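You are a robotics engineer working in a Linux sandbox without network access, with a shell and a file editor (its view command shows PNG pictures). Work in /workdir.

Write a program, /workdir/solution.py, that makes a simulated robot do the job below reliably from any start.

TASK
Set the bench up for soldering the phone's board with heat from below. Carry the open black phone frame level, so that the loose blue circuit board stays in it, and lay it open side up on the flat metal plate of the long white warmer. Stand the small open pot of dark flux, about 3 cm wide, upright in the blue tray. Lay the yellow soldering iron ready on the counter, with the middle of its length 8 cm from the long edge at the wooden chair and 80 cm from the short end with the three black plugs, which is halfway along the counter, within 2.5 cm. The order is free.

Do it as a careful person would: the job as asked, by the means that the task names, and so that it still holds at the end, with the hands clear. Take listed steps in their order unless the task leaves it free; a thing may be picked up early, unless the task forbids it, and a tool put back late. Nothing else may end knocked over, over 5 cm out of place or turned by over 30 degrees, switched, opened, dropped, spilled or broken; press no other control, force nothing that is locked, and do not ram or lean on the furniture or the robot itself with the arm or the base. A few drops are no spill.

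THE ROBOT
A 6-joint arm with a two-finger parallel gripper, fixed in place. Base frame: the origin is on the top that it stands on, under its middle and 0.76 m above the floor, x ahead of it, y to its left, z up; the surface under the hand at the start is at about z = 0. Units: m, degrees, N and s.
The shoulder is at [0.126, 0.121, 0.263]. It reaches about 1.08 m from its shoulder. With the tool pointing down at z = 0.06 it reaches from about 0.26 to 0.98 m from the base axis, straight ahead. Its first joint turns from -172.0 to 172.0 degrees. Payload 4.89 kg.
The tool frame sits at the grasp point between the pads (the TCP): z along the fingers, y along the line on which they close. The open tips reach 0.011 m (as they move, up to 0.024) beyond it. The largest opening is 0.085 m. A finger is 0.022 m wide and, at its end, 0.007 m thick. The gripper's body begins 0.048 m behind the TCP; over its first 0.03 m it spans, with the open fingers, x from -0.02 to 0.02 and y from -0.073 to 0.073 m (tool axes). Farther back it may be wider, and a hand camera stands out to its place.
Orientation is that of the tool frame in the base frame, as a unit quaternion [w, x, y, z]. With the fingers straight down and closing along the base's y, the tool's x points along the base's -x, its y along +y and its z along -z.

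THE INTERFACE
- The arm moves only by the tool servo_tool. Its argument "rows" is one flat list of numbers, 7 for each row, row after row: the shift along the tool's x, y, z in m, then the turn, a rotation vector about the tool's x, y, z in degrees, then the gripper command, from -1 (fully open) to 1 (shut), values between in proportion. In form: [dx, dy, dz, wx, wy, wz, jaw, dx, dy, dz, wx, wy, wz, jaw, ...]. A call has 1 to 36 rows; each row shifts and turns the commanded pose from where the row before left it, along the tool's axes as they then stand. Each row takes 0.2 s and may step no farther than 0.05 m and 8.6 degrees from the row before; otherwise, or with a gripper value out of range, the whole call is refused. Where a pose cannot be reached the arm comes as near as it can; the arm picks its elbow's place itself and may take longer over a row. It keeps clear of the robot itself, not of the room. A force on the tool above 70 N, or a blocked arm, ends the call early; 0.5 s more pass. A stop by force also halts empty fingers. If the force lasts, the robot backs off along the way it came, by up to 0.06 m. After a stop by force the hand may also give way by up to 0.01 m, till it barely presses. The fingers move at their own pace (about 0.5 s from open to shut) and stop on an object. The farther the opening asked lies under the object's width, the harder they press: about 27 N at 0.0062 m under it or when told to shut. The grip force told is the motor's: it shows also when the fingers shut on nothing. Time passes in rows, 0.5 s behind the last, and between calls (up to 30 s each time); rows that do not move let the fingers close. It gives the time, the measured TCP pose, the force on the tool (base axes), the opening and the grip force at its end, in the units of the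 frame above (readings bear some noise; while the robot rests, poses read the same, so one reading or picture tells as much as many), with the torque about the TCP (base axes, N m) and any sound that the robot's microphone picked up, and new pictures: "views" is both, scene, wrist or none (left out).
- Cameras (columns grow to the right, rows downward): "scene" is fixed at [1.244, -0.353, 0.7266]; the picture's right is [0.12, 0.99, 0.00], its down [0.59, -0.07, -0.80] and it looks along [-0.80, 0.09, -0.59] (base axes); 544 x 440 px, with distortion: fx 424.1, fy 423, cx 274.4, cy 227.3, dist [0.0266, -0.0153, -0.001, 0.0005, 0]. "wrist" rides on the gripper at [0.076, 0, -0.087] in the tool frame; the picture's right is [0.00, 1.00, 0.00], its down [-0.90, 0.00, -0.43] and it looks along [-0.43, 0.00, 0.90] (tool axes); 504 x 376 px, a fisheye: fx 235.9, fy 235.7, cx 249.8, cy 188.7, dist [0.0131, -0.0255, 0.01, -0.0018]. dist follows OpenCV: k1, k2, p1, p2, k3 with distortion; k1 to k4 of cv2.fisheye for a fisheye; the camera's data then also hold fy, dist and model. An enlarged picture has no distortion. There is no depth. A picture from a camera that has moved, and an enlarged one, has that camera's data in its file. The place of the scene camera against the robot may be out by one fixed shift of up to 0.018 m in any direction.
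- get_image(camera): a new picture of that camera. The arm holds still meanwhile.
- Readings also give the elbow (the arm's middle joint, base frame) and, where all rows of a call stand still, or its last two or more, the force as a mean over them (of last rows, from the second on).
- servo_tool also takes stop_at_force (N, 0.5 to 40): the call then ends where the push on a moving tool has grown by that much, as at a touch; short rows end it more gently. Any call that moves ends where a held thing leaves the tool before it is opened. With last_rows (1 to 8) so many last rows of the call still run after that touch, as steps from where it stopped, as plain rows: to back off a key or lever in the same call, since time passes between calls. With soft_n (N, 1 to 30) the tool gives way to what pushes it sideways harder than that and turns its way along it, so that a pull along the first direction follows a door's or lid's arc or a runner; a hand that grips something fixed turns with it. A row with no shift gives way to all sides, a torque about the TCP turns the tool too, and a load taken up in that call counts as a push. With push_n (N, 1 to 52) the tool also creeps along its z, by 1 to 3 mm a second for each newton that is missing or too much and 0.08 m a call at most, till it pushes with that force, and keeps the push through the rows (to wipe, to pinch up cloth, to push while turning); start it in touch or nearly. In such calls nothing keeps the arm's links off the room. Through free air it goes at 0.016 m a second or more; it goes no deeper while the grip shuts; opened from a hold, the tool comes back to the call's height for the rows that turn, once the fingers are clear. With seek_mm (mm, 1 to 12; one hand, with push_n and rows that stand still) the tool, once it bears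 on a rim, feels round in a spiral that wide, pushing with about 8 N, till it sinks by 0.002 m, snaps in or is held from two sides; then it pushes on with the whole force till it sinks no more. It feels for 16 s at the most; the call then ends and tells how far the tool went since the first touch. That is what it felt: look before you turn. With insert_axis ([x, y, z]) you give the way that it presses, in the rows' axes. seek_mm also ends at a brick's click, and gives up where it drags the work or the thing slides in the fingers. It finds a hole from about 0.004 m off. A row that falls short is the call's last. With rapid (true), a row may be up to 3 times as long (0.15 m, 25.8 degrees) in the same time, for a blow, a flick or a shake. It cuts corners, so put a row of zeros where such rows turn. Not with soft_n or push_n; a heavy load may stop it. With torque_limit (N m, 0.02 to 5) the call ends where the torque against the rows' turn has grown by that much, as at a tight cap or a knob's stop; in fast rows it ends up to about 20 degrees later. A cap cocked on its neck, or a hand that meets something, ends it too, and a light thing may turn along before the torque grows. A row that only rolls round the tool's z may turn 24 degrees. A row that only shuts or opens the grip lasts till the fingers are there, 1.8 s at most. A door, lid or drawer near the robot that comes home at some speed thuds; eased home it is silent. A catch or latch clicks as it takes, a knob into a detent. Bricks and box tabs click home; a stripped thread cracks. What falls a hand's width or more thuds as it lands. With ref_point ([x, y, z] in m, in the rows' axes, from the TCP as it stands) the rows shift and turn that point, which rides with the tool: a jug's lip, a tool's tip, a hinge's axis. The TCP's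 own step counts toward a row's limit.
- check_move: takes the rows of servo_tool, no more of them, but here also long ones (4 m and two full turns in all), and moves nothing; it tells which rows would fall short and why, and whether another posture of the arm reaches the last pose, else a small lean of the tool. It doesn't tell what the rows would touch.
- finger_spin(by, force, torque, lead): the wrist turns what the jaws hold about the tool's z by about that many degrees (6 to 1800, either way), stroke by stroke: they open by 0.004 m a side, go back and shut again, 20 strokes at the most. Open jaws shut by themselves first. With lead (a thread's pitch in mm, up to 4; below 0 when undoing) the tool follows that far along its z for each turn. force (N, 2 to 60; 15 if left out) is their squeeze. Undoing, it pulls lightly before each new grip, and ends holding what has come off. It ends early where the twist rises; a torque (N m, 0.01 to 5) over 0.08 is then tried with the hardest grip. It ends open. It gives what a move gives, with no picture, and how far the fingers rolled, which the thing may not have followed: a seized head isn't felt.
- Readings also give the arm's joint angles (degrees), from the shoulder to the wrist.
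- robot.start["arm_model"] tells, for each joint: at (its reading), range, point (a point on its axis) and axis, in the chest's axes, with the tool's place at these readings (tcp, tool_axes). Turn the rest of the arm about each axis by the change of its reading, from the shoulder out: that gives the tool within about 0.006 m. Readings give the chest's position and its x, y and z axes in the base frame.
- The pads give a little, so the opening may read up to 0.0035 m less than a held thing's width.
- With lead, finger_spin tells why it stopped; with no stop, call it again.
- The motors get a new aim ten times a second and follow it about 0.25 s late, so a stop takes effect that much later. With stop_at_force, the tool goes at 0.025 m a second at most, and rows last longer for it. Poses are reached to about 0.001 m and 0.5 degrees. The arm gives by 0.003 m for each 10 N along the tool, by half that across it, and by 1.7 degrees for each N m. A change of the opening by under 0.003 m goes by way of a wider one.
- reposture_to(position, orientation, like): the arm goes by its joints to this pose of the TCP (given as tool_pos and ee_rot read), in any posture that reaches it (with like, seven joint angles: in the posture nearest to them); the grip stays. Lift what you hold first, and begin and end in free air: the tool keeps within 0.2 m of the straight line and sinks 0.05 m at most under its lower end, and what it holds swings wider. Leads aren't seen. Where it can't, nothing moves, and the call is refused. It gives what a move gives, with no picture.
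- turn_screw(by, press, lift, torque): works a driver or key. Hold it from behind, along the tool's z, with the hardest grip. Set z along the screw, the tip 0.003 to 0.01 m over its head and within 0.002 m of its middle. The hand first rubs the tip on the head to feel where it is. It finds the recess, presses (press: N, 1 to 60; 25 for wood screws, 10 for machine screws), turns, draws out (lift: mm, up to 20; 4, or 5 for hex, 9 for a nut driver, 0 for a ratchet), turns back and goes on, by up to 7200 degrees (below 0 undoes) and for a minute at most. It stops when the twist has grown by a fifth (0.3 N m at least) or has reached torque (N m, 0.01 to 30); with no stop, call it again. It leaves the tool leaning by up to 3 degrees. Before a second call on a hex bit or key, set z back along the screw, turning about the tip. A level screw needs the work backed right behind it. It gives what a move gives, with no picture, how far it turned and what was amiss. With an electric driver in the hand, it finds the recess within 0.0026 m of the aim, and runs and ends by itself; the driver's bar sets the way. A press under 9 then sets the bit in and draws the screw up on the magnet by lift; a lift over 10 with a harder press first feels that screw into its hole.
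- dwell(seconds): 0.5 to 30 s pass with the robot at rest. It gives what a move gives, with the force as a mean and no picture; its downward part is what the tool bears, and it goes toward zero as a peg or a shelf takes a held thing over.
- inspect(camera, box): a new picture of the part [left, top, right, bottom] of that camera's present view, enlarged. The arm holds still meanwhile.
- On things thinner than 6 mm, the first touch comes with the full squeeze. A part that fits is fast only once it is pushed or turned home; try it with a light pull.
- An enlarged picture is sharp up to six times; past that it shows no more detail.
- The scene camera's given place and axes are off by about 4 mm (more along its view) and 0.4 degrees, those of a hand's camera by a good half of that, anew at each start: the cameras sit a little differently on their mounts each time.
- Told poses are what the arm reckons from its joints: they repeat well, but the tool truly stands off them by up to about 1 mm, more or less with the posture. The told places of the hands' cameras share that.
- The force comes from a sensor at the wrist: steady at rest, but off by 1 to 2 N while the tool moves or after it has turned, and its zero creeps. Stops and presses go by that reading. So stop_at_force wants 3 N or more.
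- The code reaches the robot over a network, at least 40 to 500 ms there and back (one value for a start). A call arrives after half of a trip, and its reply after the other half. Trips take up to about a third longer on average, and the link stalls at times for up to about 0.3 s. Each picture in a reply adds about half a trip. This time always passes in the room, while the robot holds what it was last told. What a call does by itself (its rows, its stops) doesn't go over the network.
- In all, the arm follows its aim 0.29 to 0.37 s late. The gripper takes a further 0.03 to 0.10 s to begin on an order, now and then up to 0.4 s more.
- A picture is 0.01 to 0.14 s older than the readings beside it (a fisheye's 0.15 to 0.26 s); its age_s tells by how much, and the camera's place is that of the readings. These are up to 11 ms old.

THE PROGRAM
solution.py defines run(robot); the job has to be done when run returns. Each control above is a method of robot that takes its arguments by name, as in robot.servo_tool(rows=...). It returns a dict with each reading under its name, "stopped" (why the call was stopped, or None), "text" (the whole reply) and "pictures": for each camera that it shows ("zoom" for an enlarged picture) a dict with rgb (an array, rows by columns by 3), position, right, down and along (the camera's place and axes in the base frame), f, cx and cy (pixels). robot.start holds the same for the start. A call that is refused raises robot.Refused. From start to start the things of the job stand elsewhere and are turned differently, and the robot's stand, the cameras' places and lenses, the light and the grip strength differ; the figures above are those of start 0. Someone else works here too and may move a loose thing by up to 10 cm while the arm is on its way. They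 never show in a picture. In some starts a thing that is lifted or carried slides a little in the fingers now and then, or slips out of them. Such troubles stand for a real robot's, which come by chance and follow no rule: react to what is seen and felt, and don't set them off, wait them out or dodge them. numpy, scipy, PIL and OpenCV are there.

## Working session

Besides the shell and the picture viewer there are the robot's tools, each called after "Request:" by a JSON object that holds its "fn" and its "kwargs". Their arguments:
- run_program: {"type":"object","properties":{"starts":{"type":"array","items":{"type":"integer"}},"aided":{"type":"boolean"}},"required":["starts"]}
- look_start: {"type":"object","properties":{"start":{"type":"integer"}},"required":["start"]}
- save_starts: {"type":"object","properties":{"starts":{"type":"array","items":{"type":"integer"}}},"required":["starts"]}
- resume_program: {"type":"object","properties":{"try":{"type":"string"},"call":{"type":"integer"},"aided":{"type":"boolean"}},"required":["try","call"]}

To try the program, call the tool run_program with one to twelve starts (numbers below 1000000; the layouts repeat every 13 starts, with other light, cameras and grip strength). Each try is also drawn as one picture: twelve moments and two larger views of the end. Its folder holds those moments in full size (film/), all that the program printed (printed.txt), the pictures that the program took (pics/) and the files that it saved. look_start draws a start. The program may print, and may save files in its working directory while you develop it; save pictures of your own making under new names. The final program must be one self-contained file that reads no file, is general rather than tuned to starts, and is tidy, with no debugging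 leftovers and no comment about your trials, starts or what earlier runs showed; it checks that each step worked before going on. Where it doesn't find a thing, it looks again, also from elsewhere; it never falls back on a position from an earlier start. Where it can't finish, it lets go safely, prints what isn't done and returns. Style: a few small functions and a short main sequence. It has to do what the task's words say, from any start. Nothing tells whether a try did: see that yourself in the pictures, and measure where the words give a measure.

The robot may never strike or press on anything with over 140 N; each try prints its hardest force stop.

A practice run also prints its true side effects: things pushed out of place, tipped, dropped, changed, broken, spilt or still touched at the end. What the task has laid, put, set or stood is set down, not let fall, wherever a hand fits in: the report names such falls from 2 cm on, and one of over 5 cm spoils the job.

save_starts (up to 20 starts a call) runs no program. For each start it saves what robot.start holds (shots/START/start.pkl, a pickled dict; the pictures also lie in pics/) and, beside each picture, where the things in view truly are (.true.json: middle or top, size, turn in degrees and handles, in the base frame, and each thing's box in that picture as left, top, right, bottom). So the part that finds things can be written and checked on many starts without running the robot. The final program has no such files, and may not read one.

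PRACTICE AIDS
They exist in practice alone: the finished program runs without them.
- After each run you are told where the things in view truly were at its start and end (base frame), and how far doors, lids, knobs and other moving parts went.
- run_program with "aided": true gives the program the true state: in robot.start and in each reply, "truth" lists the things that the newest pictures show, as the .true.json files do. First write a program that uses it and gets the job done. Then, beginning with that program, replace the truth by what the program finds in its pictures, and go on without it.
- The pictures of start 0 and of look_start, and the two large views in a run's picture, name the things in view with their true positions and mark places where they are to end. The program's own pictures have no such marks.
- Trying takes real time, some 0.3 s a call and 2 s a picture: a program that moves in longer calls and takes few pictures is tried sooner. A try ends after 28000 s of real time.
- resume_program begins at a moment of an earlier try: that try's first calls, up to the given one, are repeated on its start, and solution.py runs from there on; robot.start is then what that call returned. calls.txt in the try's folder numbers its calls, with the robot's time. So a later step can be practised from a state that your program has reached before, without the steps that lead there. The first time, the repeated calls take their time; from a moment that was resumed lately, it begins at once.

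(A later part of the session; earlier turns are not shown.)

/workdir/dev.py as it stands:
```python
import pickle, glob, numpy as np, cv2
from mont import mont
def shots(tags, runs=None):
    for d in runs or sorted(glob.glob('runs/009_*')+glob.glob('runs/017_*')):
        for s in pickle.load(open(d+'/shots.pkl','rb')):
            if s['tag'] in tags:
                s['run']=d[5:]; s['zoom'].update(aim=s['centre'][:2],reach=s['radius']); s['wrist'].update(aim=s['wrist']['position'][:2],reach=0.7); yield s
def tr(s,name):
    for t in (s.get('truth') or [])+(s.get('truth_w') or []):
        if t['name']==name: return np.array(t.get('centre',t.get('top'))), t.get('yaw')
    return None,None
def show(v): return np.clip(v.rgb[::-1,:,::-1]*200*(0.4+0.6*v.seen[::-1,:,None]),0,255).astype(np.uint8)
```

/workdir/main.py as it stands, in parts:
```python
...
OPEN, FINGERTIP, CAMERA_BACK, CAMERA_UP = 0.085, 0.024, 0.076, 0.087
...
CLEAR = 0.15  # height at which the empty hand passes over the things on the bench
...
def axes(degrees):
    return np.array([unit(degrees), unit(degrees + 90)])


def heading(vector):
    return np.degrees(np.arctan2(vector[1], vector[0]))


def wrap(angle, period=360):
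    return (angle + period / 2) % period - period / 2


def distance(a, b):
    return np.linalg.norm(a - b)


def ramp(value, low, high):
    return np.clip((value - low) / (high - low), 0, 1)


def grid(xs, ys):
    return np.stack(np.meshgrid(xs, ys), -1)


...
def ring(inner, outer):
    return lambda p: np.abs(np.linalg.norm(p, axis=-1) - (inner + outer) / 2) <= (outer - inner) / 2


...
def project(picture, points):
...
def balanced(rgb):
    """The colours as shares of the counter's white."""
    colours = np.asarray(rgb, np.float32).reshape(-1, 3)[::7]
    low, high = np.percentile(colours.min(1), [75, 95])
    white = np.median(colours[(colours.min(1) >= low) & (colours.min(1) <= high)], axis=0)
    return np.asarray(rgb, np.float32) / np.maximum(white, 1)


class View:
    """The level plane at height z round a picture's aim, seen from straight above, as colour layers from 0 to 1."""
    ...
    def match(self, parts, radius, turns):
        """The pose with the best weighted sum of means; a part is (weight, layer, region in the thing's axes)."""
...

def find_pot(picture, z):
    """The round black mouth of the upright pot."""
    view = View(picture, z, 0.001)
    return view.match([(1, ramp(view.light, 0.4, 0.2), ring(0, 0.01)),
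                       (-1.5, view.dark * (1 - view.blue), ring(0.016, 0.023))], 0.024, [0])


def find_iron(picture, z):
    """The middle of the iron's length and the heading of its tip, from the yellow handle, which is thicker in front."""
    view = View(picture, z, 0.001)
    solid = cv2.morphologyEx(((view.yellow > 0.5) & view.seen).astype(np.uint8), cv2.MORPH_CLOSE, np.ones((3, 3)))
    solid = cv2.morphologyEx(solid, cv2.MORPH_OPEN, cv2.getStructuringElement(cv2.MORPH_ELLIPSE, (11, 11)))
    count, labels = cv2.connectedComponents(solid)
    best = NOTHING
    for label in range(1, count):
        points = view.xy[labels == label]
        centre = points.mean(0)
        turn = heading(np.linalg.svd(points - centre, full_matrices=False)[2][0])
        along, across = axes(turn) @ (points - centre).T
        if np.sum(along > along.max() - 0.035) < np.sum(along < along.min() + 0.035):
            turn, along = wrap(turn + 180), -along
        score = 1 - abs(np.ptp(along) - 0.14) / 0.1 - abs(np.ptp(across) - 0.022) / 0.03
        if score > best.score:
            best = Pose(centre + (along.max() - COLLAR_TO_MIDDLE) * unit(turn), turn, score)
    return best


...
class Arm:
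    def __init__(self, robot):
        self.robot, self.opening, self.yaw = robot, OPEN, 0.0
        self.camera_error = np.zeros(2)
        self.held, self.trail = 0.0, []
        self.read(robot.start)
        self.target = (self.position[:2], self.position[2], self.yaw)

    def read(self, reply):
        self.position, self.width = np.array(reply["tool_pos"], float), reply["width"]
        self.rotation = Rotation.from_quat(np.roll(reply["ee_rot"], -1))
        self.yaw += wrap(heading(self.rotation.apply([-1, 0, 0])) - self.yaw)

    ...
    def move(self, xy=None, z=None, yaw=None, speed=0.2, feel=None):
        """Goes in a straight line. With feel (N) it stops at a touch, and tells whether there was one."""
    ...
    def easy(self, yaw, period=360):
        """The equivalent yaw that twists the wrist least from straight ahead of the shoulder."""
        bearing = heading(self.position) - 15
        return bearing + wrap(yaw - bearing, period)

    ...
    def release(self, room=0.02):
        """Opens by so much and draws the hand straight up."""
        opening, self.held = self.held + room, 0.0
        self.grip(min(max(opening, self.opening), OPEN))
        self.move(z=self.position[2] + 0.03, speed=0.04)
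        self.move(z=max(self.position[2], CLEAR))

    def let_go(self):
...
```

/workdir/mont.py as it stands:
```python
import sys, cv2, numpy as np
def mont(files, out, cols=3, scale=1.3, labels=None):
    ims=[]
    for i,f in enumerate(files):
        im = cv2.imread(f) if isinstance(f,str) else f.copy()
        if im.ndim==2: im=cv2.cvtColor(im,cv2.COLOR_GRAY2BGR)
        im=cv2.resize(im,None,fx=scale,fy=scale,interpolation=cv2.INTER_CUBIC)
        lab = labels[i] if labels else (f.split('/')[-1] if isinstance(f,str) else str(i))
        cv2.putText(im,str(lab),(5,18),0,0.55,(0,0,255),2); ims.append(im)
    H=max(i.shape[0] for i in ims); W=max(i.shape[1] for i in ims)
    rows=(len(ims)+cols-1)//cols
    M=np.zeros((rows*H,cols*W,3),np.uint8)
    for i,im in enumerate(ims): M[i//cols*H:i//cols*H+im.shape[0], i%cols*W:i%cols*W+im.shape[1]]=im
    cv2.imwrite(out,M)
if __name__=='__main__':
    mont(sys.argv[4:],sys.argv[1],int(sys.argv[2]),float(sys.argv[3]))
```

Request:
{"fn": "run_program", "kwargs": {"starts": [8], "aided": true}}

```text
start 8: the program ran to its end; ended at 261 s after 181 calls; force stops 0; side effects: none; picture: runs/018_start8/film.png
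truly, at the start (base frame, m): phone frame middle [0.368, -0.488, 0.003], turned 43.0 degrees; warming plate top [0.683, 0.064, 0.066], turned 45.0 degrees; small flux pot middle [0.298, -0.647, 0.024], turned -133.0 degrees; blue parts tray top [0.699, -0.162, 0.003], turned -139.0 degrees; yellow soldering iron middle [0.365, -0.366, 0.011], turned -104.0 degrees; repair counter top [0.304, -0.488, 0.0], turned 45.0 degrees; warmer key middle [0.612, -0.043, 0.056], slid to -0.0 (shut 0.0, open 0.002); bath start key middle [0.427, 0.058, 0.072], slid to -0.0 (shut 0.0, open 0.002); bath lid middle [0.488, 0.149, 0.103], turned to -0.0 degrees (shut 0.0, open 100.0); white wipes box middle [0.516, -0.089, 0.009], turned 23.0 degrees; battery charger middle [0.439, -0.036, 0.012], turned 45.0 degrees; striped tape roll middle [0.455, -0.132, 0.009], turned 45.0 degrees; white wall charger middle [0.5, -0.179, 0.011], turned 30.0 degrees; steel pry rod middle [0.564, -0.132, 0.003], turned 27.0 degrees; ultrasonic bath middle [0.465, 0.133, 0.049], turned 45.0 degrees; screen warmer middle [0.66, 0.04, 0.033], turned 45.0 degrees
truly, at the end (base frame, m): phone frame middle [0.368, -0.488, 0.003], turned 43.0 degrees; warming plate top [0.683, 0.064, 0.066], turned 45.0 degrees; small flux pot middle [0.298, -0.647, 0.024], turned -133.0 degrees; blue parts tray top [0.699, -0.162, 0.003], turned -139.0 degrees; yellow soldering iron middle [0.365, -0.366, 0.011], turned -104.0 degrees; repair counter top [0.304, -0.488, 0.0], turned 45.0 degrees; warmer key middle [0.612, -0.043, 0.056], slid to -0.0 (shut 0.0, open 0.002); white wipes box middle [0.516, -0.089, 0.009], turned 23.0 degrees; bath start key middle [0.427, 0.058, 0.072], slid to -0.0 (shut 0.0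, open 0.002); steel pry rod middle [0.564, -0.132, 0.003], turned 27.0 degrees; bath lid middle [0.488, 0.149, 0.103], turned to -0.0 degrees (shut 0.0, open 100.0); striped tape roll middle [0.455, -0.132, 0.009], turned 45.0 degrees; white wall charger middle [0.5, -0.179, 0.011], turned 30.0 degrees; screen warmer middle [0.66, 0.04, 0.033], turned 45.0 degrees; battery charger middle [0.439, -0.036, 0.012], turned 45.0 degrees; blue parts tray middle [0.699, -0.162, 0.008], turned -139.0 degrees
truly, parts that move: warmer key slides from 0 (shut) to 2 (open) mm: -0 at the start, -0 to -0 on the way, -0 at the end; bath start key slides from 0 (shut) to 2 (open) mm: -0 at the start, -0 to -0 on the way, -0 at the end; bath lid turns from 0 (shut) to 100 (open) degrees: -0 at the start, -0 to -0 on the way, -0 at the end; phone side key slides from 0 (shut) to 1 (open) mm: -0 at the start, -0 to -0 on the way, -0 at the end
Trouble with the phone frame on the warmer's plate: the arm did not get through.
Trouble with the phone frame on the warmer's plate: the arm did not get through.
Trouble with the phone frame on the warmer's plate: the arm did not get through.
Trouble with the phone frame on the warmer's plate: the arm did not get through.
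Trouble with the phone frame on the warmer's plate: the arm did not get through.
Trouble with the flux pot in the blue tray: the arm did not get through.
Trouble with the flux pot in the blue tray: the arm did not get through.
Trouble with the flux pot in the blue tray: the arm did not get through.
Trouble with the flux pot in the blue tray: the arm did not get through.
Trouble with the flux pot in the blue tray: the arm did not get through.
Trouble with the soldering iron at its mark: the arm did not get through.
Trouble with the soldering iron at its mark: the arm did not get through.
Trouble with the soldering iron at its mark: the arm did not get through.
Trouble with the soldering iron at its mark: the arm did not get through.
Trouble with the soldering iron at its mark: the arm did not get through.
Trouble with the phone frame on the warmer's plate: the arm did not get through.
Trouble with the phone frame on the warmer's plate: the arm did not get through.
Trouble with the phone frame on the warmer's plate: the arm did not get through.
Trouble with the phone frame on the warmer's plate: the arm did not get through.
Trouble with the phone frame on the warmer's plate: the arm did not get through.
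Trouble with the flux pot in the blue tray: the arm did not get through.
Trouble with the flux pot in the blue tray: the arm did not get through.
Trouble with the flux pot in the blue tray: the arm did not get through.
Trouble with the flux pot in the blue tray: the arm did not get through.
Trouble with the flux pot in the blue tray: the arm did not get through.
Trouble with the soldering iron at its mark: the arm did not get through.
Trouble with the soldering iron at its mark: the arm did not get through.
Trouble with the soldering iron at its mark: the arm did not get through.
Trouble with the soldering iron at its mark: the arm did not get through.
Trouble with the soldering iron at its mark: the arm did not get through.
Not done: the phone frame on the warmer's plate; the flux pot in the blue tray; the soldering iron at its mark.
```

```bash
cd /workdir && d=$(ls -d runs/* | tail -1); echo $d; grep -v "move<look" $d/log.txt | sed -E 's/ (pot|tray|iron|frame|board)\[.*//; s/stopped in row ([0-9]+): the force on the tool changed.*/TOUCH/; s/ F \[[^]]*\]//' | cut -c1-120 | sed -n '26,200p'
```

```text
runs/018_start8
    24 find_panel [ 0.5973 -0.0225] 44.9225 0.921
26 t51.8 grip<release<let_go [0.5752, -0.053, 0.1988] w 0.0852  
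27 t53.5 move<release<let_go [0.5747, -0.0527, 0.2286] w 0.0852  
28 t54.6 move<release<let_go [0.5756, -0.0537, 0.2288] w 0.0852  
30 t57.2 grip<release<let_go [0.5752, -0.0544, 0.2287] w 0.0852  
31 t59.0 move<release<let_go [0.5753, -0.0544, 0.259] w 0.0852  
32 t60.1 move<release<let_go [0.5751, -0.0544, 0.2589] w 0.0852  
34 t62.7 grip<release<let_go [0.5749, -0.055, 0.2588] w 0.0852  
35 t64.5 move<release<let_go [0.5747, -0.055, 0.2886] w 0.0852  
36 t65.6 move<release<let_go [0.5747, -0.055, 0.2886] w 0.0852  
38 t68.3 grip<release<let_go [0.5744, -0.0558, 0.2887] w 0.0852  
39 t70.0 move<release<let_go [0.575, -0.0561, 0.3185] w 0.0852  
40 t71.1 move<release<let_go [0.5747, -0.0561, 0.3187] w 0.0852  
42 t73.8 grip<release<let_go [0.5737, -0.0569, 0.3186] w 0.0852  
43 t75.5 move<release<let_go [0.5733, -0.0564, 0.3483] w 0.0852  
44 t76.6 move<release<let_go [0.5742, -0.0578, 0.3481] w 0.0852  
46 t79.2 grip<release<let_go [0.574, -0.0587, 0.348] w 0.0852  
47 t81.0 move<release<let_go [0.5741, -0.0587, 0.3775] w 0.0852  
48 t82.1 move<release<let_go [0.5741, -0.0588, 0.3775] w 0.0852  
50 t84.7 grip<release<let_go [0.5741, -0.0599, 0.3775] w 0.0852  
51 t86.5 move<release<let_go [0.574, -0.0595, 0.4071] w 0.0852  
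52 t87.6 move<release<let_go [0.5741, -0.0596, 0.4069] w 0.0852  
54 t90.2 grip<release<let_go [0.5738, -0.0615, 0.407] w 0.0852  
55 t92.0 move<release<let_go [0.5737, -0.0613, 0.4366] w 0.0852  
56 t93.1 move<release<let_go [0.5738, -0.0613, 0.4365] w 0.0852  
58 t95.8 grip<release<let_go [0.5736, -0.0627, 0.4366] w 0.0852  
59 t97.5 move<release<let_go [0.5731, -0.063, 0.4661] w 0.0852  
60 t98.6 move<release<let_go [0.5744, -0.0623, 0.4658] w 0.0852  
62 t101.3 grip<release<let_go [0.5736, -0.0637, 0.4656] w 0.0852  
63 t103.0 move<release<let_go [0.5737, -0.0643, 0.4947] w 0.0852  
64 t104.1 move<release<let_go [0.5738, -0.0636, 0.495] w 0.0852  
66 t106.8 grip<release<let_go [0.5738, -0.0646, 0.4948] w 0.0852  
67 t108.5 move<release<let_go [0.5735, -0.0645, 0.5244] w 0.0852  
68 t109.6 move<release<let_go [0.5737, -0.0652, 0.5248] w 0.0852  
70 t112.3 grip<release<let_go [0.5737, -0.0651, 0.5245] w 0.0852  
71 t114.0 move<release<let_go [0.5737, -0.0652, 0.5544] w 0.0852  
72 t115.1 move<release<let_go [0.5736, -0.065, 0.5552] w 0.0852  
74 t117.8 grip<release<let_go [0.5737, -0.0661, 0.554] w 0.0852  
75 t119.5 move<release<let_go [0.5737, -0.066, 0.5842] w 0.0852  
76 t120.6 move<release<let_go [0.5738, -0.066, 0.5842] w 0.0852  
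78 t123.2 grip<release<let_go [0.5747, -0.0671, 0.584] w 0.0852  
79 t124.9 move<release<let_go [0.5742, -0.067, 0.6136] w 0.0852  
80 t126.1 move<release<let_go [0.5742, -0.067, 0.6135] w 0.0852  
82 t128.7 grip<release<let_go [0.5751, -0.0681, 0.6134] w 0.0852  
83 t130.4 move<release<let_go [0.5751, -0.0678, 0.6432] w 0.0852  
84 t131.5 move<release<let_go [0.5751, -0.0689, 0.6431] w 0.0852  
86 t134.2 grip<release<let_go [0.5746, -0.0698, 0.6413] w 0.0852  
87 t135.9 move<release<let_go [0.5749, -0.0697, 0.6709] w 0.0852  
88 t137.1 move<release<let_go [0.5741, -0.0697, 0.6706] w 0.0852  
90 t139.8 grip<release<let_go [0.5739, -0.0697, 0.6697] w 0.0852  
91 t141.5 move<release<let_go [0.5741, -0.0704, 0.6993] w 0.0852  
92 t142.6 move<release<let_go [0.5741, -0.0705, 0.6993] w 0.0852  
94 t145.3 grip<release<let_go [0.5742, -0.0703, 0.6984] w 0.0852  
95 t147.0 move<release<let_go [0.5739, -0.0708, 0.7285] w 0.0852  
96 t148.1 move<release<let_go [0.5738, -0.0708, 0.7278] w 0.0852  
98 t150.8 grip<release<let_go [0.5735, -0.0715, 0.7278] w 0.0852  
99 t152.1 move<release<let_go [0.5729, -0.0714, 0.7333] w 0.0852  
100 t153.6 grip<release<let_go [0.5728, -0.0713, 0.7333] w 0.0852  
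101 t154.8 move<release<let_go [0.5714, -0.071, 0.7342] w 0.0852  
102 t156.3 grip<release<let_go [0.5715, -0.071, 0.7341] w 0.0852  
103 t157.4 move<release<let_go [0.5718, -0.0713, 0.735] w 0.0852  
105 t160.0 grip<release<let_go [0.5715, -0.0719, 0.7339] w 0.0852  
106 t161.1 move<release<let_go [0.5705, -0.0721, 0.7361] w 0.0852  
107 t162.7 grip<release<let_go [0.5704, -0.0721, 0.736] w 0.0852  
108 t163.8 move<release<let_go [0.5704, -0.0721, 0.7359] w 0.0852  
109 t165.3 grip<release<let_go [0.5704, -0.0721, 0.7359] w 0.0852  
110 t166.4 move<release<let_go [0.5697, -0.0718, 0.7366] w 0.0852  
112 t169.1 grip<release<let_go [0.5694, -0.0727, 0.7357] w 0.0852  
113 t170.2 move<release<let_go [0.5692, -0.0727, 0.7373] w 0.0852  
114 t171.7 grip<release<let_go [0.5692, -0.0727, 0.7372] w 0.0852  
115 t172.8 move<release<let_go [0.568, -0.0726, 0.7381] w 0.0852  
116 t174.3 grip<release<let_go [0.568, -0.0725, 0.7381] w 0.0852  
117 t175.5 move<release<let_go [0.568, -0.0726, 0.7381] w 0.0852  
119 t178.1 grip<release<let_go [0.568, -0.0735, 0.7372] w 0.0852  
120 t179.2 move<release<let_go [0.5669, -0.074, 0.7386] w 0.0852  
121 t180.7 grip<release<let_go [0.5669, -0.0739, 0.7386] w 0.0852  
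122 t181.9 move<release<let_go [0.5669, -0.0739, 0.7386] w 0.0852  
123 t183.4 grip<release<let_go [0.5669, -0.0739, 0.7386] w 0.0852  
124 t184.5 move<release<let_go [0.5658, -0.0737, 0.7398] w 0.0852  
126 t187.2 grip<release<let_go [0.5667, -0.0751, 0.7387] w 0.0852  
127 t188.3 move<release<let_go [0.5656, -0.0749, 0.7395] w 0.0852  
128 t189.8 grip<release<let_go [0.5656, -0.0748, 0.7395] w 0.0852  
129 t190.9 move<release<let_go [0.5656, -0.0748, 0.7395] w 0.0852  
130 t192.5 grip<release<let_go [0.5656, -0.0749, 0.7395] w 0.0852  
131 t193.6 move<release<let_go [0.5645, -0.0745, 0.7405] w 0.0852  
133 t196.2 grip<release<let_go [0.5645, -0.0757, 0.7393] w 0.0852  
134 t197.3 move<release<let_go [0.5645, -0.0756, 0.7399] w 0.0852  
135 t198.8 grip<release<let_go [0.5645, -0.0756, 0.74] w 0.0852  
136 t200.0 move<release<let_go [0.5633, -0.0755, 0.7411] w 0.0852  
137 t201.5 grip<release<let_go [0.5633, -0.0754, 0.7409] w 0.0852  
138 t202.6 move<release<let_go [0.5633, -0.0754, 0.7409] w 0.0852  
140 t205.3 grip<release<let_go [0.5634, -0.0766, 0.7399] w 0.0852  
141 t206.4 move<release<let_go [0.5623, -0.0766, 0.7408] w 0.0852  
142 t207.9 grip<release<let_go [0.5623, -0.0766, 0.7408] w 0.0852  
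143 t209.0 move<release<let_go [0.5624, -0.0762, 0.742] w 0.0852  
144 t210.6 grip<release<let_go [0.5623, -0.0762, 0.7418] w 0.0852  
145 t211.7 move<release<let_go [0.5623, -0.0762, 0.7418] w 0.0852  
147 t214.3 grip<release<let_go [0.5623, -0.0774, 0.7408] w 0.0852  
148 t215.5 move<release<let_go [0.5612, -0.0772, 0.7416] w 0.0852  
149 t217.0 grip<release<let_go [0.5612, -0.0772, 0.7416] w 0.0852  
150 t218.1 move<release<let_go [0.5612, -0.0772, 0.7416] w 0.0852  
151 t219.6 grip<release<let_go [0.5612, -0.0772, 0.7416] w 0.0852  
152 t220.8 move<release<let_go [0.5612, -0.0772, 0.7416] w 0.0852  
154 t223.4 grip<release<let_go [0.5613, -0.0781, 0.7416] w 0.0852  
155 t224.5 move<release<let_go [0.5602, -0.078, 0.7428] w 0.0852  
156 t226.1 grip<release<let_go [0.5605, -0.078, 0.7424] w 0.0852  
157 t227.2 move<release<let_go [0.5605, -0.078, 0.7424] w 0.0852  
158 t228.7 grip<release<let_go [0.5605, -0.078, 0.7424] w 0.0852  
159 t229.8 move<release<let_go [0.5597, -0.0778, 0.7431] w 0.0852  
161 t232.6 grip<release<let_go [0.5599, -0.0787, 0.7419] w 0.0852  
162 t233.7 move<release<let_go [0.56, -0.0788, 0.743] w 0.0852  
163 t235.2 grip<release<let_go [0.5599, -0.0788, 0.7429] w 0.0852  
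164 t236.3 move<release<let_go [0.5587, -0.0785, 0.7427] w 0.0852  
165 t237.8 grip<release<let_go [0.5587, -0.0785, 0.7428] w 0.0852  
166 t238.9 move<release<let_go [0.5587, -0.0785, 0.7428] w 0.0852  
168 t241.6 grip<release<let_go [0.5585, -0.0794, 0.7428] w 0.0852  
169 t242.7 move<release<let_go [0.5585, -0.0794, 0.7428] w 0.0852  
170 t244.3 grip<release<let_go [0.5585, -0.0794, 0.7428] w 0.0852  
171 t245.4 move<release<let_go [0.5583, -0.0792, 0.7436] w 0.0852  
172 t246.9 grip<release<let_go [0.5582, -0.0791, 0.7435] w 0.0852  
173 t248.0 move<release<let_go [0.5582, -0.0791, 0.7435] w 0.0852  
175 t250.7 grip<release<let_go [0.5581, -0.0802, 0.7426] w 0.0852  
176 t251.9 move<release<let_go [0.5573, -0.0801, 0.7434] w 0.0852  
177 t253.4 grip<release<let_go [0.5573, -0.0802, 0.7433] w 0.0852  
178 t254.6 move<release<let_go [0.5573, -0.0802, 0.7433] w 0.0852  
179 t256.1 grip<release<let_go [0.5573, -0.0802, 0.7433] w 0.0852  
180 t257.2 move<release<let_go [0.5569, -0.08, 0.7445] w 0.0852  
181 t260.7 move<<module> [0.5565, -0.0808, 0.3005] w 0.0852  
```

```bash
cd /workdir && sed -E 's/ (pot|tray|iron|frame|board)\[.*//; s/ F \[[^]]*\]//' runs/018_start8/log.txt | cut -c1-230 | grep -E "^(1[4-9]|2[0-5]|29) |   (1[5-9]|2[0-5]) find_panel"
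```

```text
    15 find_panel [ 0.595  -0.0223] 44.854 0.9121
    15 find_panel [ 0.5973 -0.0224] 45.0673 0.2856
    15 find_panel [ 0.5379 -0.3655] 35.2008 0.2245
    15 find_panel [-0.0986 -0.5984] 42.3313 0.1768
16 t34.1 move<look<look<locate [0.6242, -0.0527, 0.1944] w 0.0852  
    18 find_panel [ 0.5931 -0.0206] 44.8824 0.964
19 t38.6 move<look<calibrate [0.6237, 0.0102, 0.1983] w 0.0852  
    21 find_panel [ 0.5935 -0.0234] 44.9219 0.9355
22 t46.3 move<look<calibrate [0.5622, -0.0502, 0.1985] w 0.0852  
    24 find_panel [ 0.5973 -0.0225] 44.9225 0.921
25 t50.2 move<look<look<locate [0.5752, -0.053, 0.1988] w 0.0852  
29 t55.7 move<look<look<locate [0.5752, -0.0544, 0.2287] w 0.0852  
```

```bash
cd /workdir && python - <<'E'
s=open('main.py').read()
s=s.replace("        self.yaw += wrap(heading(self.rotation.apply([-1, 0, 0])) - self.yaw)","        self.yaw = self.easy(heading(self.rotation.apply([-1, 0, 0])))")
s=s.replace("        self.robot, self.opening, self.yaw = robot, OPEN, 0.0\n        self.camera_error = np.zeros(2)\n","        self.robot, self.opening, self.camera_error = robot, OPEN, np.zeros(2)\n")
s=s.replace("""        self.move(z=self.position[2] + 0.03, speed=0.04)
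        self.move(z=max(self.position[2], CLEAR))
""","""        if self.position[2] < CLEAR:
            self.move(z=self.position[2] + 0.03, speed=0.04)
            self.move(z=max(self.position[2], CLEAR))
""")
open('main.py','w').write(s)
E
cat main.py devwrap.py > solution.py
cat > lg.sh <<'E'
#!/bin/bash
# lg.sh run [grep pattern]
sed -E 's/stopped in row ([0-9]+): the force on the tool changed by as much as was asked; the commanded pose? ?.{0,22}/TOUCH /; s/ F \[[^]]*\]//; s/, /,/g; s/move<//; s/ +/ /g' runs/$1/log.txt | grep -E "${2:-.}" | cut -c1-${3:-200}
E
chmod +x lg.sh
```

```text
(no output)
```

Request:
{"fn": "run_program", "kwargs": {"starts": [8], "aided": true}}

```text
start 8: the program ran to its end; ended at 847 s after 699 calls; force stops 0; side effects: none; picture: runs/019_start8/film.png
truly, at the start (base frame, m): phone frame middle [0.368, -0.488, 0.003], turned 43.0 degrees; warming plate top [0.683, 0.064, 0.066], turned 45.0 degrees; small flux pot middle [0.298, -0.647, 0.024], turned -133.0 degrees; blue parts tray top [0.699, -0.162, 0.003], turned -139.0 degrees; yellow soldering iron middle [0.365, -0.366, 0.011], turned -104.0 degrees; repair counter top [0.304, -0.488, 0.0], turned 45.0 degrees; warmer key middle [0.612, -0.043, 0.056], slid to -0.0 (shut 0.0, open 0.002); bath start key middle [0.427, 0.058, 0.072], slid to -0.0 (shut 0.0, open 0.002); bath lid middle [0.488, 0.149, 0.103], turned to -0.0 degrees (shut 0.0, open 100.0); white wipes box middle [0.516, -0.089, 0.009], turned 23.0 degrees; battery charger middle [0.439, -0.036, 0.012], turned 45.0 degrees; striped tape roll middle [0.455, -0.132, 0.009], turned 45.0 degrees; white wall charger middle [0.5, -0.179, 0.011], turned 30.0 degrees; steel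 pry rod middle [0.564, -0.132, 0.003], turned 27.0 degrees; ultrasonic bath middle [0.465, 0.133, 0.049], turned 45.0 degrees; screen warmer middle [0.66, 0.04, 0.033], turned 45.0 degrees
truly, at the end (base frame, m): phone frame middle [0.682, 0.064, 0.069], turned 46.0 degrees; small flux pot middle [0.298, -0.647, 0.024], turned -133.0 degrees; blue parts tray top [0.699, -0.162, 0.003], turned -139.0 degrees; yellow soldering iron middle [0.42, -0.459, 0.011], turned -110.0 degrees; repair counter top [0.304, -0.488, 0.0], turned 45.0 degrees; tiny port board middle [0.313, -0.474, 0.001], turned 45.0 degrees; burnt flux crumb middle [0.311, -0.431, 0.001], turned 60.0 degrees; teal phone middle [0.593, -0.373, 0.004], turned 35.0 degrees; burnt brown sponge middle [0.24, -0.439, 0.01]; black speaker module middle [0.245, -0.483, 0.002], turned 58.0 degrees; brass wool middle [0.21, -0.409, 0.025], turned 47.0 degrees; green charging board middle [0.22, -0.484, 0.001], turned 77.0 degrees; metal shield plate middle [0.512, -0.264, 0.005], turned 7.0 degrees; silver precision screwdriver middle [0.29, -0.304, 0.005], turned 63.0 degrees; glass screen guard middle [0.497, -0.256, 0.001], turned -16.0 degrees; black back cover middle [0.493, -0.251, 0.003], turned 7.0 degrees
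truly, parts that move: warmer key slides from 0 (shut) to 2 (open) mm: -0 at the start, -0 to -0 on the way, -0 at the end; bath start key slides from 0 (shut) to 2 (open) mm: -0 at the start, -0 to -0 on the way, -0 at the end; bath lid turns from 0 (shut) to 100 (open) degrees: -0 at the start, -0 to -0 on the way, -0 at the end; phone side key slides from 0 (shut) to 1 (open) mm: -0 at the start, -0 to -0 on the way, -0 at the end; iron switch turns from -12 (shut) to 12 (open) degrees: -12 at the start, -12 to -12 on the way, -12 at the end; light switch turns from -12 (shut) to 12 (open) degrees: 12 at the start, 12 to 12 on the way, 12 at the end; alcohol spray trigger turns from 0 (shut) to 20 (open) degrees: -0 at the start, -0 to -0 on the way, -0 at the end; tweezer leg turns from 0 (shut) to 3 (open) degrees: -0 at the start, -0 to -0 on the way, -0 at the end
Trouble with the flux pot in the blue tray: the arm did not get through.
Trouble with the flux pot in the blue tray: the flux pot was not found.
Trouble with the flux pot in the blue tray: the arm did not get through.
Trouble with the flux pot in the blue tray: the arm did not get through.
Trouble with the flux pot in the blue tray: the flux pot was not found.
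Trouble with the flux pot in the blue tray: the arm did not get through.
Trouble with the flux pot in the blue tray: the arm did not get through.
Trouble with the flux pot in the blue tray: the arm did not get through.
Trouble with the flux pot in the blue tray: the arm did not get through.
Trouble with the flux pot in the blue tray: the arm did not get through.
Not done: the flux pot in the blue tray.
```

```bash
cd /workdir && ./lg.sh 019_start8 "find_pot" | head -22 | tr '\n' ';'; python - <<'E'
import pickle
from mont import mont
F=[f for f in pickle.load(open('runs/019_start8/finds.pkl','rb')) if f['f']=='find_pot'][:18]
mont([f['picture']['rgb'][...,::-1].copy() for f in F[2:12]],'tmp/a.png',5,0.65,[f"{f['n']} {f['out'][2]:.2f}" for f in F[2:12]])
E
echo; grep -B1 -E "^[0-9]+ t[0-9.]+ grip<release<let_go" runs/019_start8/log.txt | grep -v let_go | grep -v "^--" | cut -c1-90 | head -5
```

```text
 15 find_pot [ 0.5702 -0.0161] 0 0.7227; 15 find_pot [ 0.4399 -0.4413] 0 0.4288; 15 find_pot [ 0.1556 -0.4666] 0 0.6206; 15 find_pot [-0.1187 -0.5889] 0 0.6712; 85 find_pot [ 0.5902 -0.0031] 0 0.7162; 88 find_pot [ 0.5902 -0.0031] 0 0.7174; 91 find_pot [ 0.5902 -0.0041] 0 0.7384; 94 find_pot [ 0.5902 -0.0031] 0 0.7155; 110 find_pot [ 0.5847 -0.0039] 0 0.7193; 110 find_pot [0.5908 0.0022] 0 0.7175; 110 find_pot [ 0.2988 -0.6488] 0 0.6109; 110 find_pot [ 0.0258 -0.7388] 0 0.6342; 110 find_pot [-0.1211 -0.5997] 0 0.547; 113 find_pot [ 0.5737 -0.0189] 0 0.7173; 116 find_pot [ 0.5737 -0.0189] 0 0.7122; 119 find_pot [ 0.5738 -0.0188] 0 0.7204; 122 find_pot [ 0.5738 -0.0188] 0 0.7122; 125 find_pot [ 0.0918 -0.7838] 0 0.6092; 128 find_pot [ 0.0198 -0.7578] 0 0.5993; 131 find_pot [ 0.0898 -0.7868] 0 0.5873; 140 find_pot [ 0.5742 -0.0191] 0 0.7146; 143 find_pot [ 0.5752 -0.0191] 0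 0.7378;
133 t194.5 move<look<look<survey [-0.0207, -0.6524, 0.3526] w 0.0852 F [0.9, 0.9, -3.9]   
    205 find_pot [ 0.09   -0.7864] 0 0.6006
251 t330.8 move<look<look<survey [-0.0213, -0.6523, 0.3525] w 0.0852 F [1.3, 1.4, -3.9]   
309 t396.9 move<look<look<survey [-0.0202, -0.6518, 0.3538] w 0.0852 F [0.7, 1.2, -3.6]   
    387 find_pot [ 0.09   -0.7864] 0 0.5944
```

View /workdir/tmp/a.png

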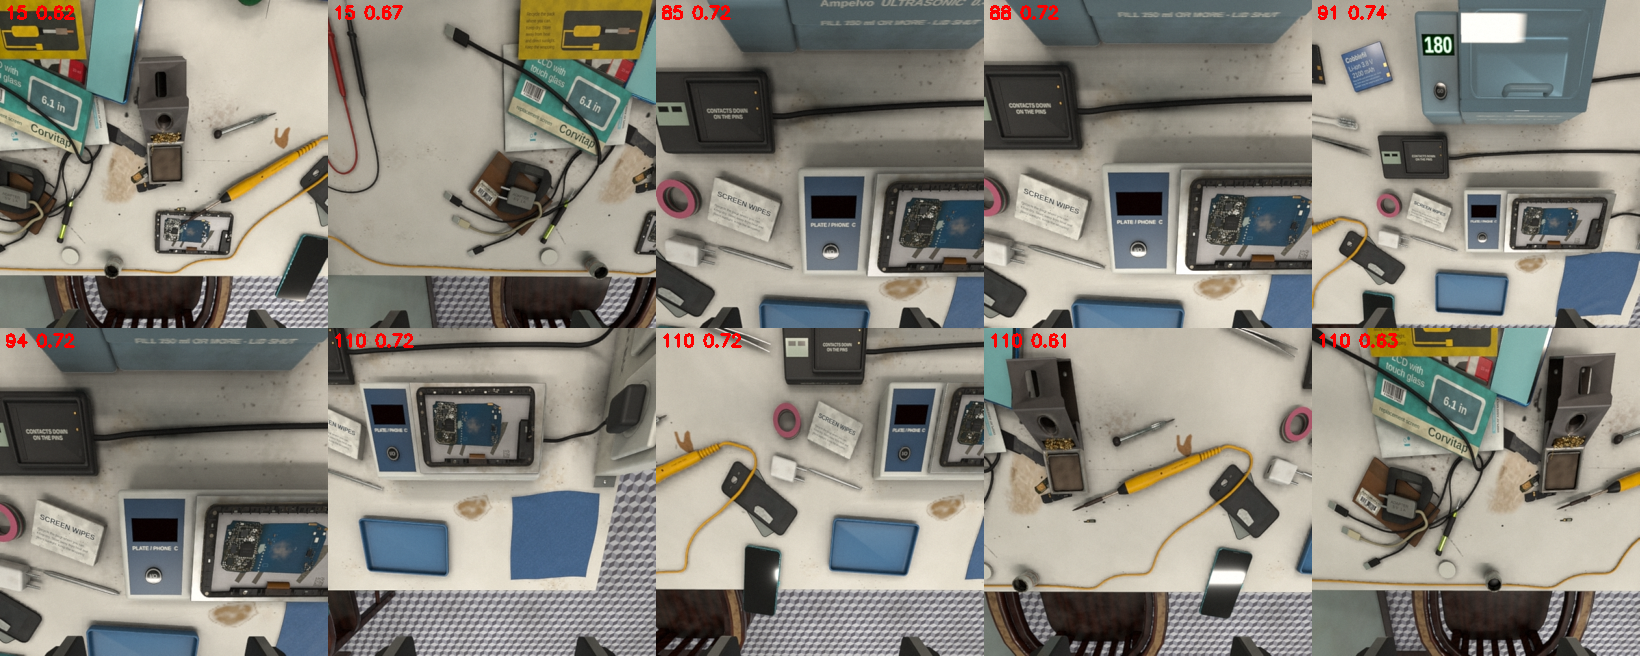

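```bash
cd /workdir && cat >> dev.py <<'E'
def finds(name, runs=None):
    for d in runs or sorted(x[:-10] for x in glob.glob('runs/*/finds.pkl')):
        for f in pickle.load(open(d+'/finds.pkl','rb')):
            if f['f']==name: f['run']=d[5:]; yield f
def potpics():
    out=[]
    for s in shots(['survey','pot','pot done','plate','iron done']): out.append((s['run']+s['tag'],s['zoom'],tr(s,'small flux pot')[0]))
    seen=set()
    for f in finds('find_pot'):
        key=(f['run'],tuple(f['picture']['aim'].round(2)),round(f['picture']['reach'],2))
        if key in seen or 'small flux pot' not in f['truth']: continue
        seen.add(key); out.append((f"{f['run']}:{f['n']}",f['picture'],np.array(f['truth']['small flux pot']['centre'])))
    return out
E
python - <<'E'
from dev import *
import main
from main import *
ims=[];labs=[]
for tag,p,c in potpics():
    if c is None or np.linalg.norm(c[:2]-p['aim'])>p['reach']*0.95: continue
    g=c[:2]+grid(np.arange(-0.03,0.03,0.0004),np.arange(-0.03,0.03,0.0004))@axes(45)
    px=project(p,np.dstack([g,np.full(g.shape[:2],0.047)])).astype(np.float32)
    ims.append(np.clip(cv2.remap(balanced(p['rgb']),px,None,cv2.INTER_LINEAR)[::-1,:,::-1]*255,0,255).astype(np.uint8)); labs.append('')
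mont(ims[:36],'tmp/a.png',12,1,labs)
E
sed -n '/^132 /,/^134 /p' runs/019_start8/log.txt | cut -c1-100
```

```text
132 t192.7 move<survey<guesses<locate [0.0504, -0.7893, 0.3526] w 0.0852 F [0.6, 2.1, -4.4]   frame[
133 t194.5 move<look<look<survey [-0.0207, -0.6524, 0.3526] w 0.0852 F [0.9, 0.9, -3.9]   frame[0.68
134 t196.0 grip<release<let_go [-0.0204, -0.6526, 0.3525] w 0.0852 F [0.5, 0.9, -3.8]   frame[0.682,
```

View /workdir/tmp/a.png

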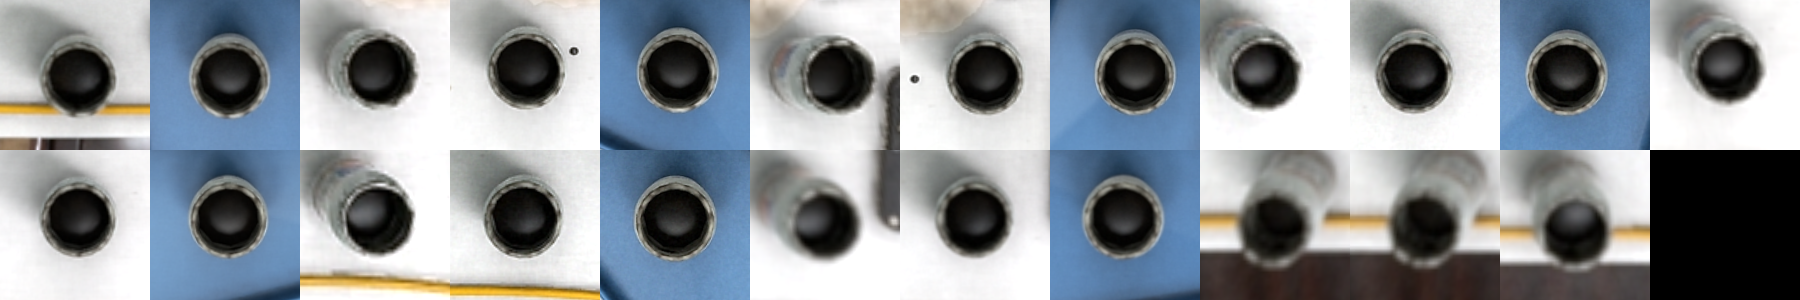

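```bash
cd /workdir && python - <<'E'
s=open('main.py').read()
a=s.index('def find_pot'); b=s.index('def find_iron')
s=s[:a]+'''def find_pot(picture, z):
    """The mouth of the upright pot: a black disc inside a lighter rim."""
    view = View(picture, z, 0.0008)
    black = ramp(view.light, 0.33, 0.18)
    return view.match([(0.8, black, ring(0.006, 0.0105)), (0.2, view.dark, ring(0, 0.006)),
                       (-1.5, black, ring(0.013, 0.016)), (-0.3, view.dark, ring(0.017, 0.023))], 0.024, [0])


'''+s[b:]
open('main.py','w').write(s)
E
cat > t4.py <<'E'
from dev import *
from main import *
T=[];F=[]
for tag,p,c in potpics():
    r=find_pot(p,0.047)
    if c is not None and distance(r.xy,c[:2])<0.015: T.append((round(r.score,2),round(p['reach'],2)))
    else: F.append((round(r.score,2),tag,((r.xy-[0.417,-0.46])@axes(45).T+[0,0.08]).round(2).tolist(),'MISS' if c is not None and distance(c[:2],p['aim'])<p['reach'] else ''))
print(sorted(T)[:14],sorted(T)[-1]); print(*sorted(F)[-5:],sep='\n'); print([f for f in F if f[3]])
E
python t4.py
cat > solution.py <<'E'
def run(robot):
    print(robot.start.keys())
    print(robot.check_move(rows=[-0.06,-0.2,0,0,0,0,-1])['text'][:700])
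    r=robot.servo_tool(rows=[0.01,0.0,0,0,0,0,-1]*4+[0.02,-0.025,0,0,0,0,-1]*0); print(r['text'][:900])
    for d in ([0.1,0,0],[0,0.1,0],[0,-0.1,0]): print(d,robot.check_move(rows=d+[0,0,0,-1])['text'][:300])
E
sed -n '133,135p' runs/019_start8/calls.txt
```

```text
[(0.45, 0.25), (0.76, 0.24), (0.78, 0.12), (0.8, 0.25), (0.82, 0.12), (0.86, 0.12), (0.86, 0.25), (0.87, 0.14), (0.88, 0.24), (0.89, 0.12), (0.89, 0.12), (0.89, 0.24), (0.89, 0.25), (0.9, 0.12)] (0.99, 0.14)
(0.63, '017_start2iron done', [-0.22, 0.26], '')
(0.63, '017_start4iron done', [-0.17, 0.31], '')
(0.63, '017_start6iron done', [-0.12, 0.27], '')
(0.64, '017_start3iron done', [-0.13, 0.26], '')
(0.64, '017_start5iron done', [-0.18, 0.26], '')
[]
133 194.5 s servo_tool
134 196.0 s servo_tool
135 202.1 s servo_tool
```

Request:
{"fn": "resume_program", "kwargs": {"try": "019_start8", "call": 133}}

```text
start 8: the program ran to its end; ended at 197 s after 5 calls; force stops 0; side effects: none; picture: runs/020_start8/film.png
truly, at the start (base frame, m): phone frame middle [0.368, -0.488, 0.003], turned 43.0 degrees; warming plate top [0.683, 0.064, 0.066], turned 45.0 degrees; small flux pot middle [0.298, -0.647, 0.024], turned -133.0 degrees; blue parts tray top [0.699, -0.162, 0.003], turned -139.0 degrees; yellow soldering iron middle [0.365, -0.366, 0.011], turned -104.0 degrees; repair counter top [0.304, -0.488, 0.0], turned 45.0 degrees; warmer key middle [0.612, -0.043, 0.056], slid to -0.0 (shut 0.0, open 0.002); bath start key middle [0.427, 0.058, 0.072], slid to -0.0 (shut 0.0, open 0.002); bath lid middle [0.488, 0.149, 0.103], turned to -0.0 degrees (shut 0.0, open 100.0); white wipes box middle [0.516, -0.089, 0.009], turned 23.0 degrees; battery charger middle [0.439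, -0.036, 0.012], turned 45.0 degrees; striped tape roll middle [0.455, -0.132, 0.009], turned 45.0 degrees; white wall charger middle [0.5, -0.179, 0.011], turned 30.0 degrees; steel pry rod middle [0.564, -0.132, 0.003], turned 27.0 degrees; ultrasonic bath middle [0.465, 0.133, 0.049], turned 45.0 degrees; screen warmer middle [0.66, 0.04, 0.033], turned 45.0 degrees
truly, at the end (base frame, m): phone frame middle [0.682, 0.064, 0.069], turned 46.0 degrees; warming plate top [0.683, 0.064, 0.066], turned 45.0 degrees; small flux pot middle [0.298, -0.647, 0.024], turned -133.0 degrees; blue parts tray top [0.699, -0.162, 0.003], turned -139.0 degrees; yellow soldering iron middle [0.339, -0.357, 0.011], turned -115.0 degrees; repair counter top [0.304, -0.488, 0.0], turned 45.0 degrees; alcohol spray trigger middle [-0.226, -0.525, 0.225], turned to -0.0 degrees (shut 0.0, open 20.0); grey adapter middle [0.082, -0.67, 0.028], turned 29.0 degrees; black plastic ring middle [0.079, -0.657, 0.016], turned 6.0 degrees; thick black lead middle [0.028, -0.538, 0.021]; alcohol spray middle [-0.205, -0.495, 0.135], turned 55.0 degrees; flat brown carton middle [0.077, -0.677, 0.006], turned 6.0 degrees; green screen box middle [0.037, -0.524, 0.019], turned 23.0 degrees; black usb plug middle [0.005, -0.758, 0.004], turned -168.0 degrees; cream cord middle [0.112, -0.713, 0.014]; long black lead middle [0.12, -0.651, 0.008]
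truly, parts that move: warmer key slides from 0 (shut) to 2 (open) mm: -0 at the start, -0 to -0 on the way, -0 at the end; bath start key slides from 0 (shut) to 2 (open) mm: -0 at the start, -0 to -0 on the way, -0 at the end; bath lid turns from 0 (shut) to 100 (open) degrees: -0 at the start, -0 to -0 on the way, -0 at the end; alcohol spray trigger turns from 0 (shut) to 20 (open) degrees: -0 at the start, -0 to -0 on the way, -0 at the end
dict_keys(['stopped', 'text', 'time', 'tool_pos', 'ee_rot', 'contact_force', 'ft_torque', 'width', 'finger_force', 'joint angles', 'elbow', 'out of reach, approached as far as the arm can', "joints allow a turn about the tool's z of", 'chest position', 'chest axes', 'pictures', 'arm_model'])
every row is in reach
time: 195.8
tool_pos: [-0.0206, -0.6525, 0.3526]
ee_rot: [0.0, 0.382, 0.924, -0.001]
contact_force: [0.7, 1.1, -3.7]
ft_torque: [-0.13, 0.12, -0.02]
width: 0.0852
finger_force: 0.1
joint angles: [-108.8, 21.6, 0.0, 77.8, 99.5, 90.1, -63.9]
elbow: [0.0159, -0.1499, 0.658]
out of reach, approached as far as the arm can: row 1 (row 1: the arm would meet the robot's body; short by 0.01 m and 0.0 degrees)
joints allow a turn about the tool's z of: [230.0, -110.0]
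chest position: [-0.0001, -0.0, 0.2632]
chest axes: [[1.0, 0.0, 0.0], [0.0, 1.0, 0.0], [0.0, 0.0, 1.0]]
[0.1, 0, 0] would fall short: row 1 (row 1: the arm would meet the robot's body; short by 0.1 m and 0.0 degrees; another posture of the arm reaches the last pose)
[0, 0.1, 0] every row is in reach
[0, -0.1, 0] every row is in reach
```

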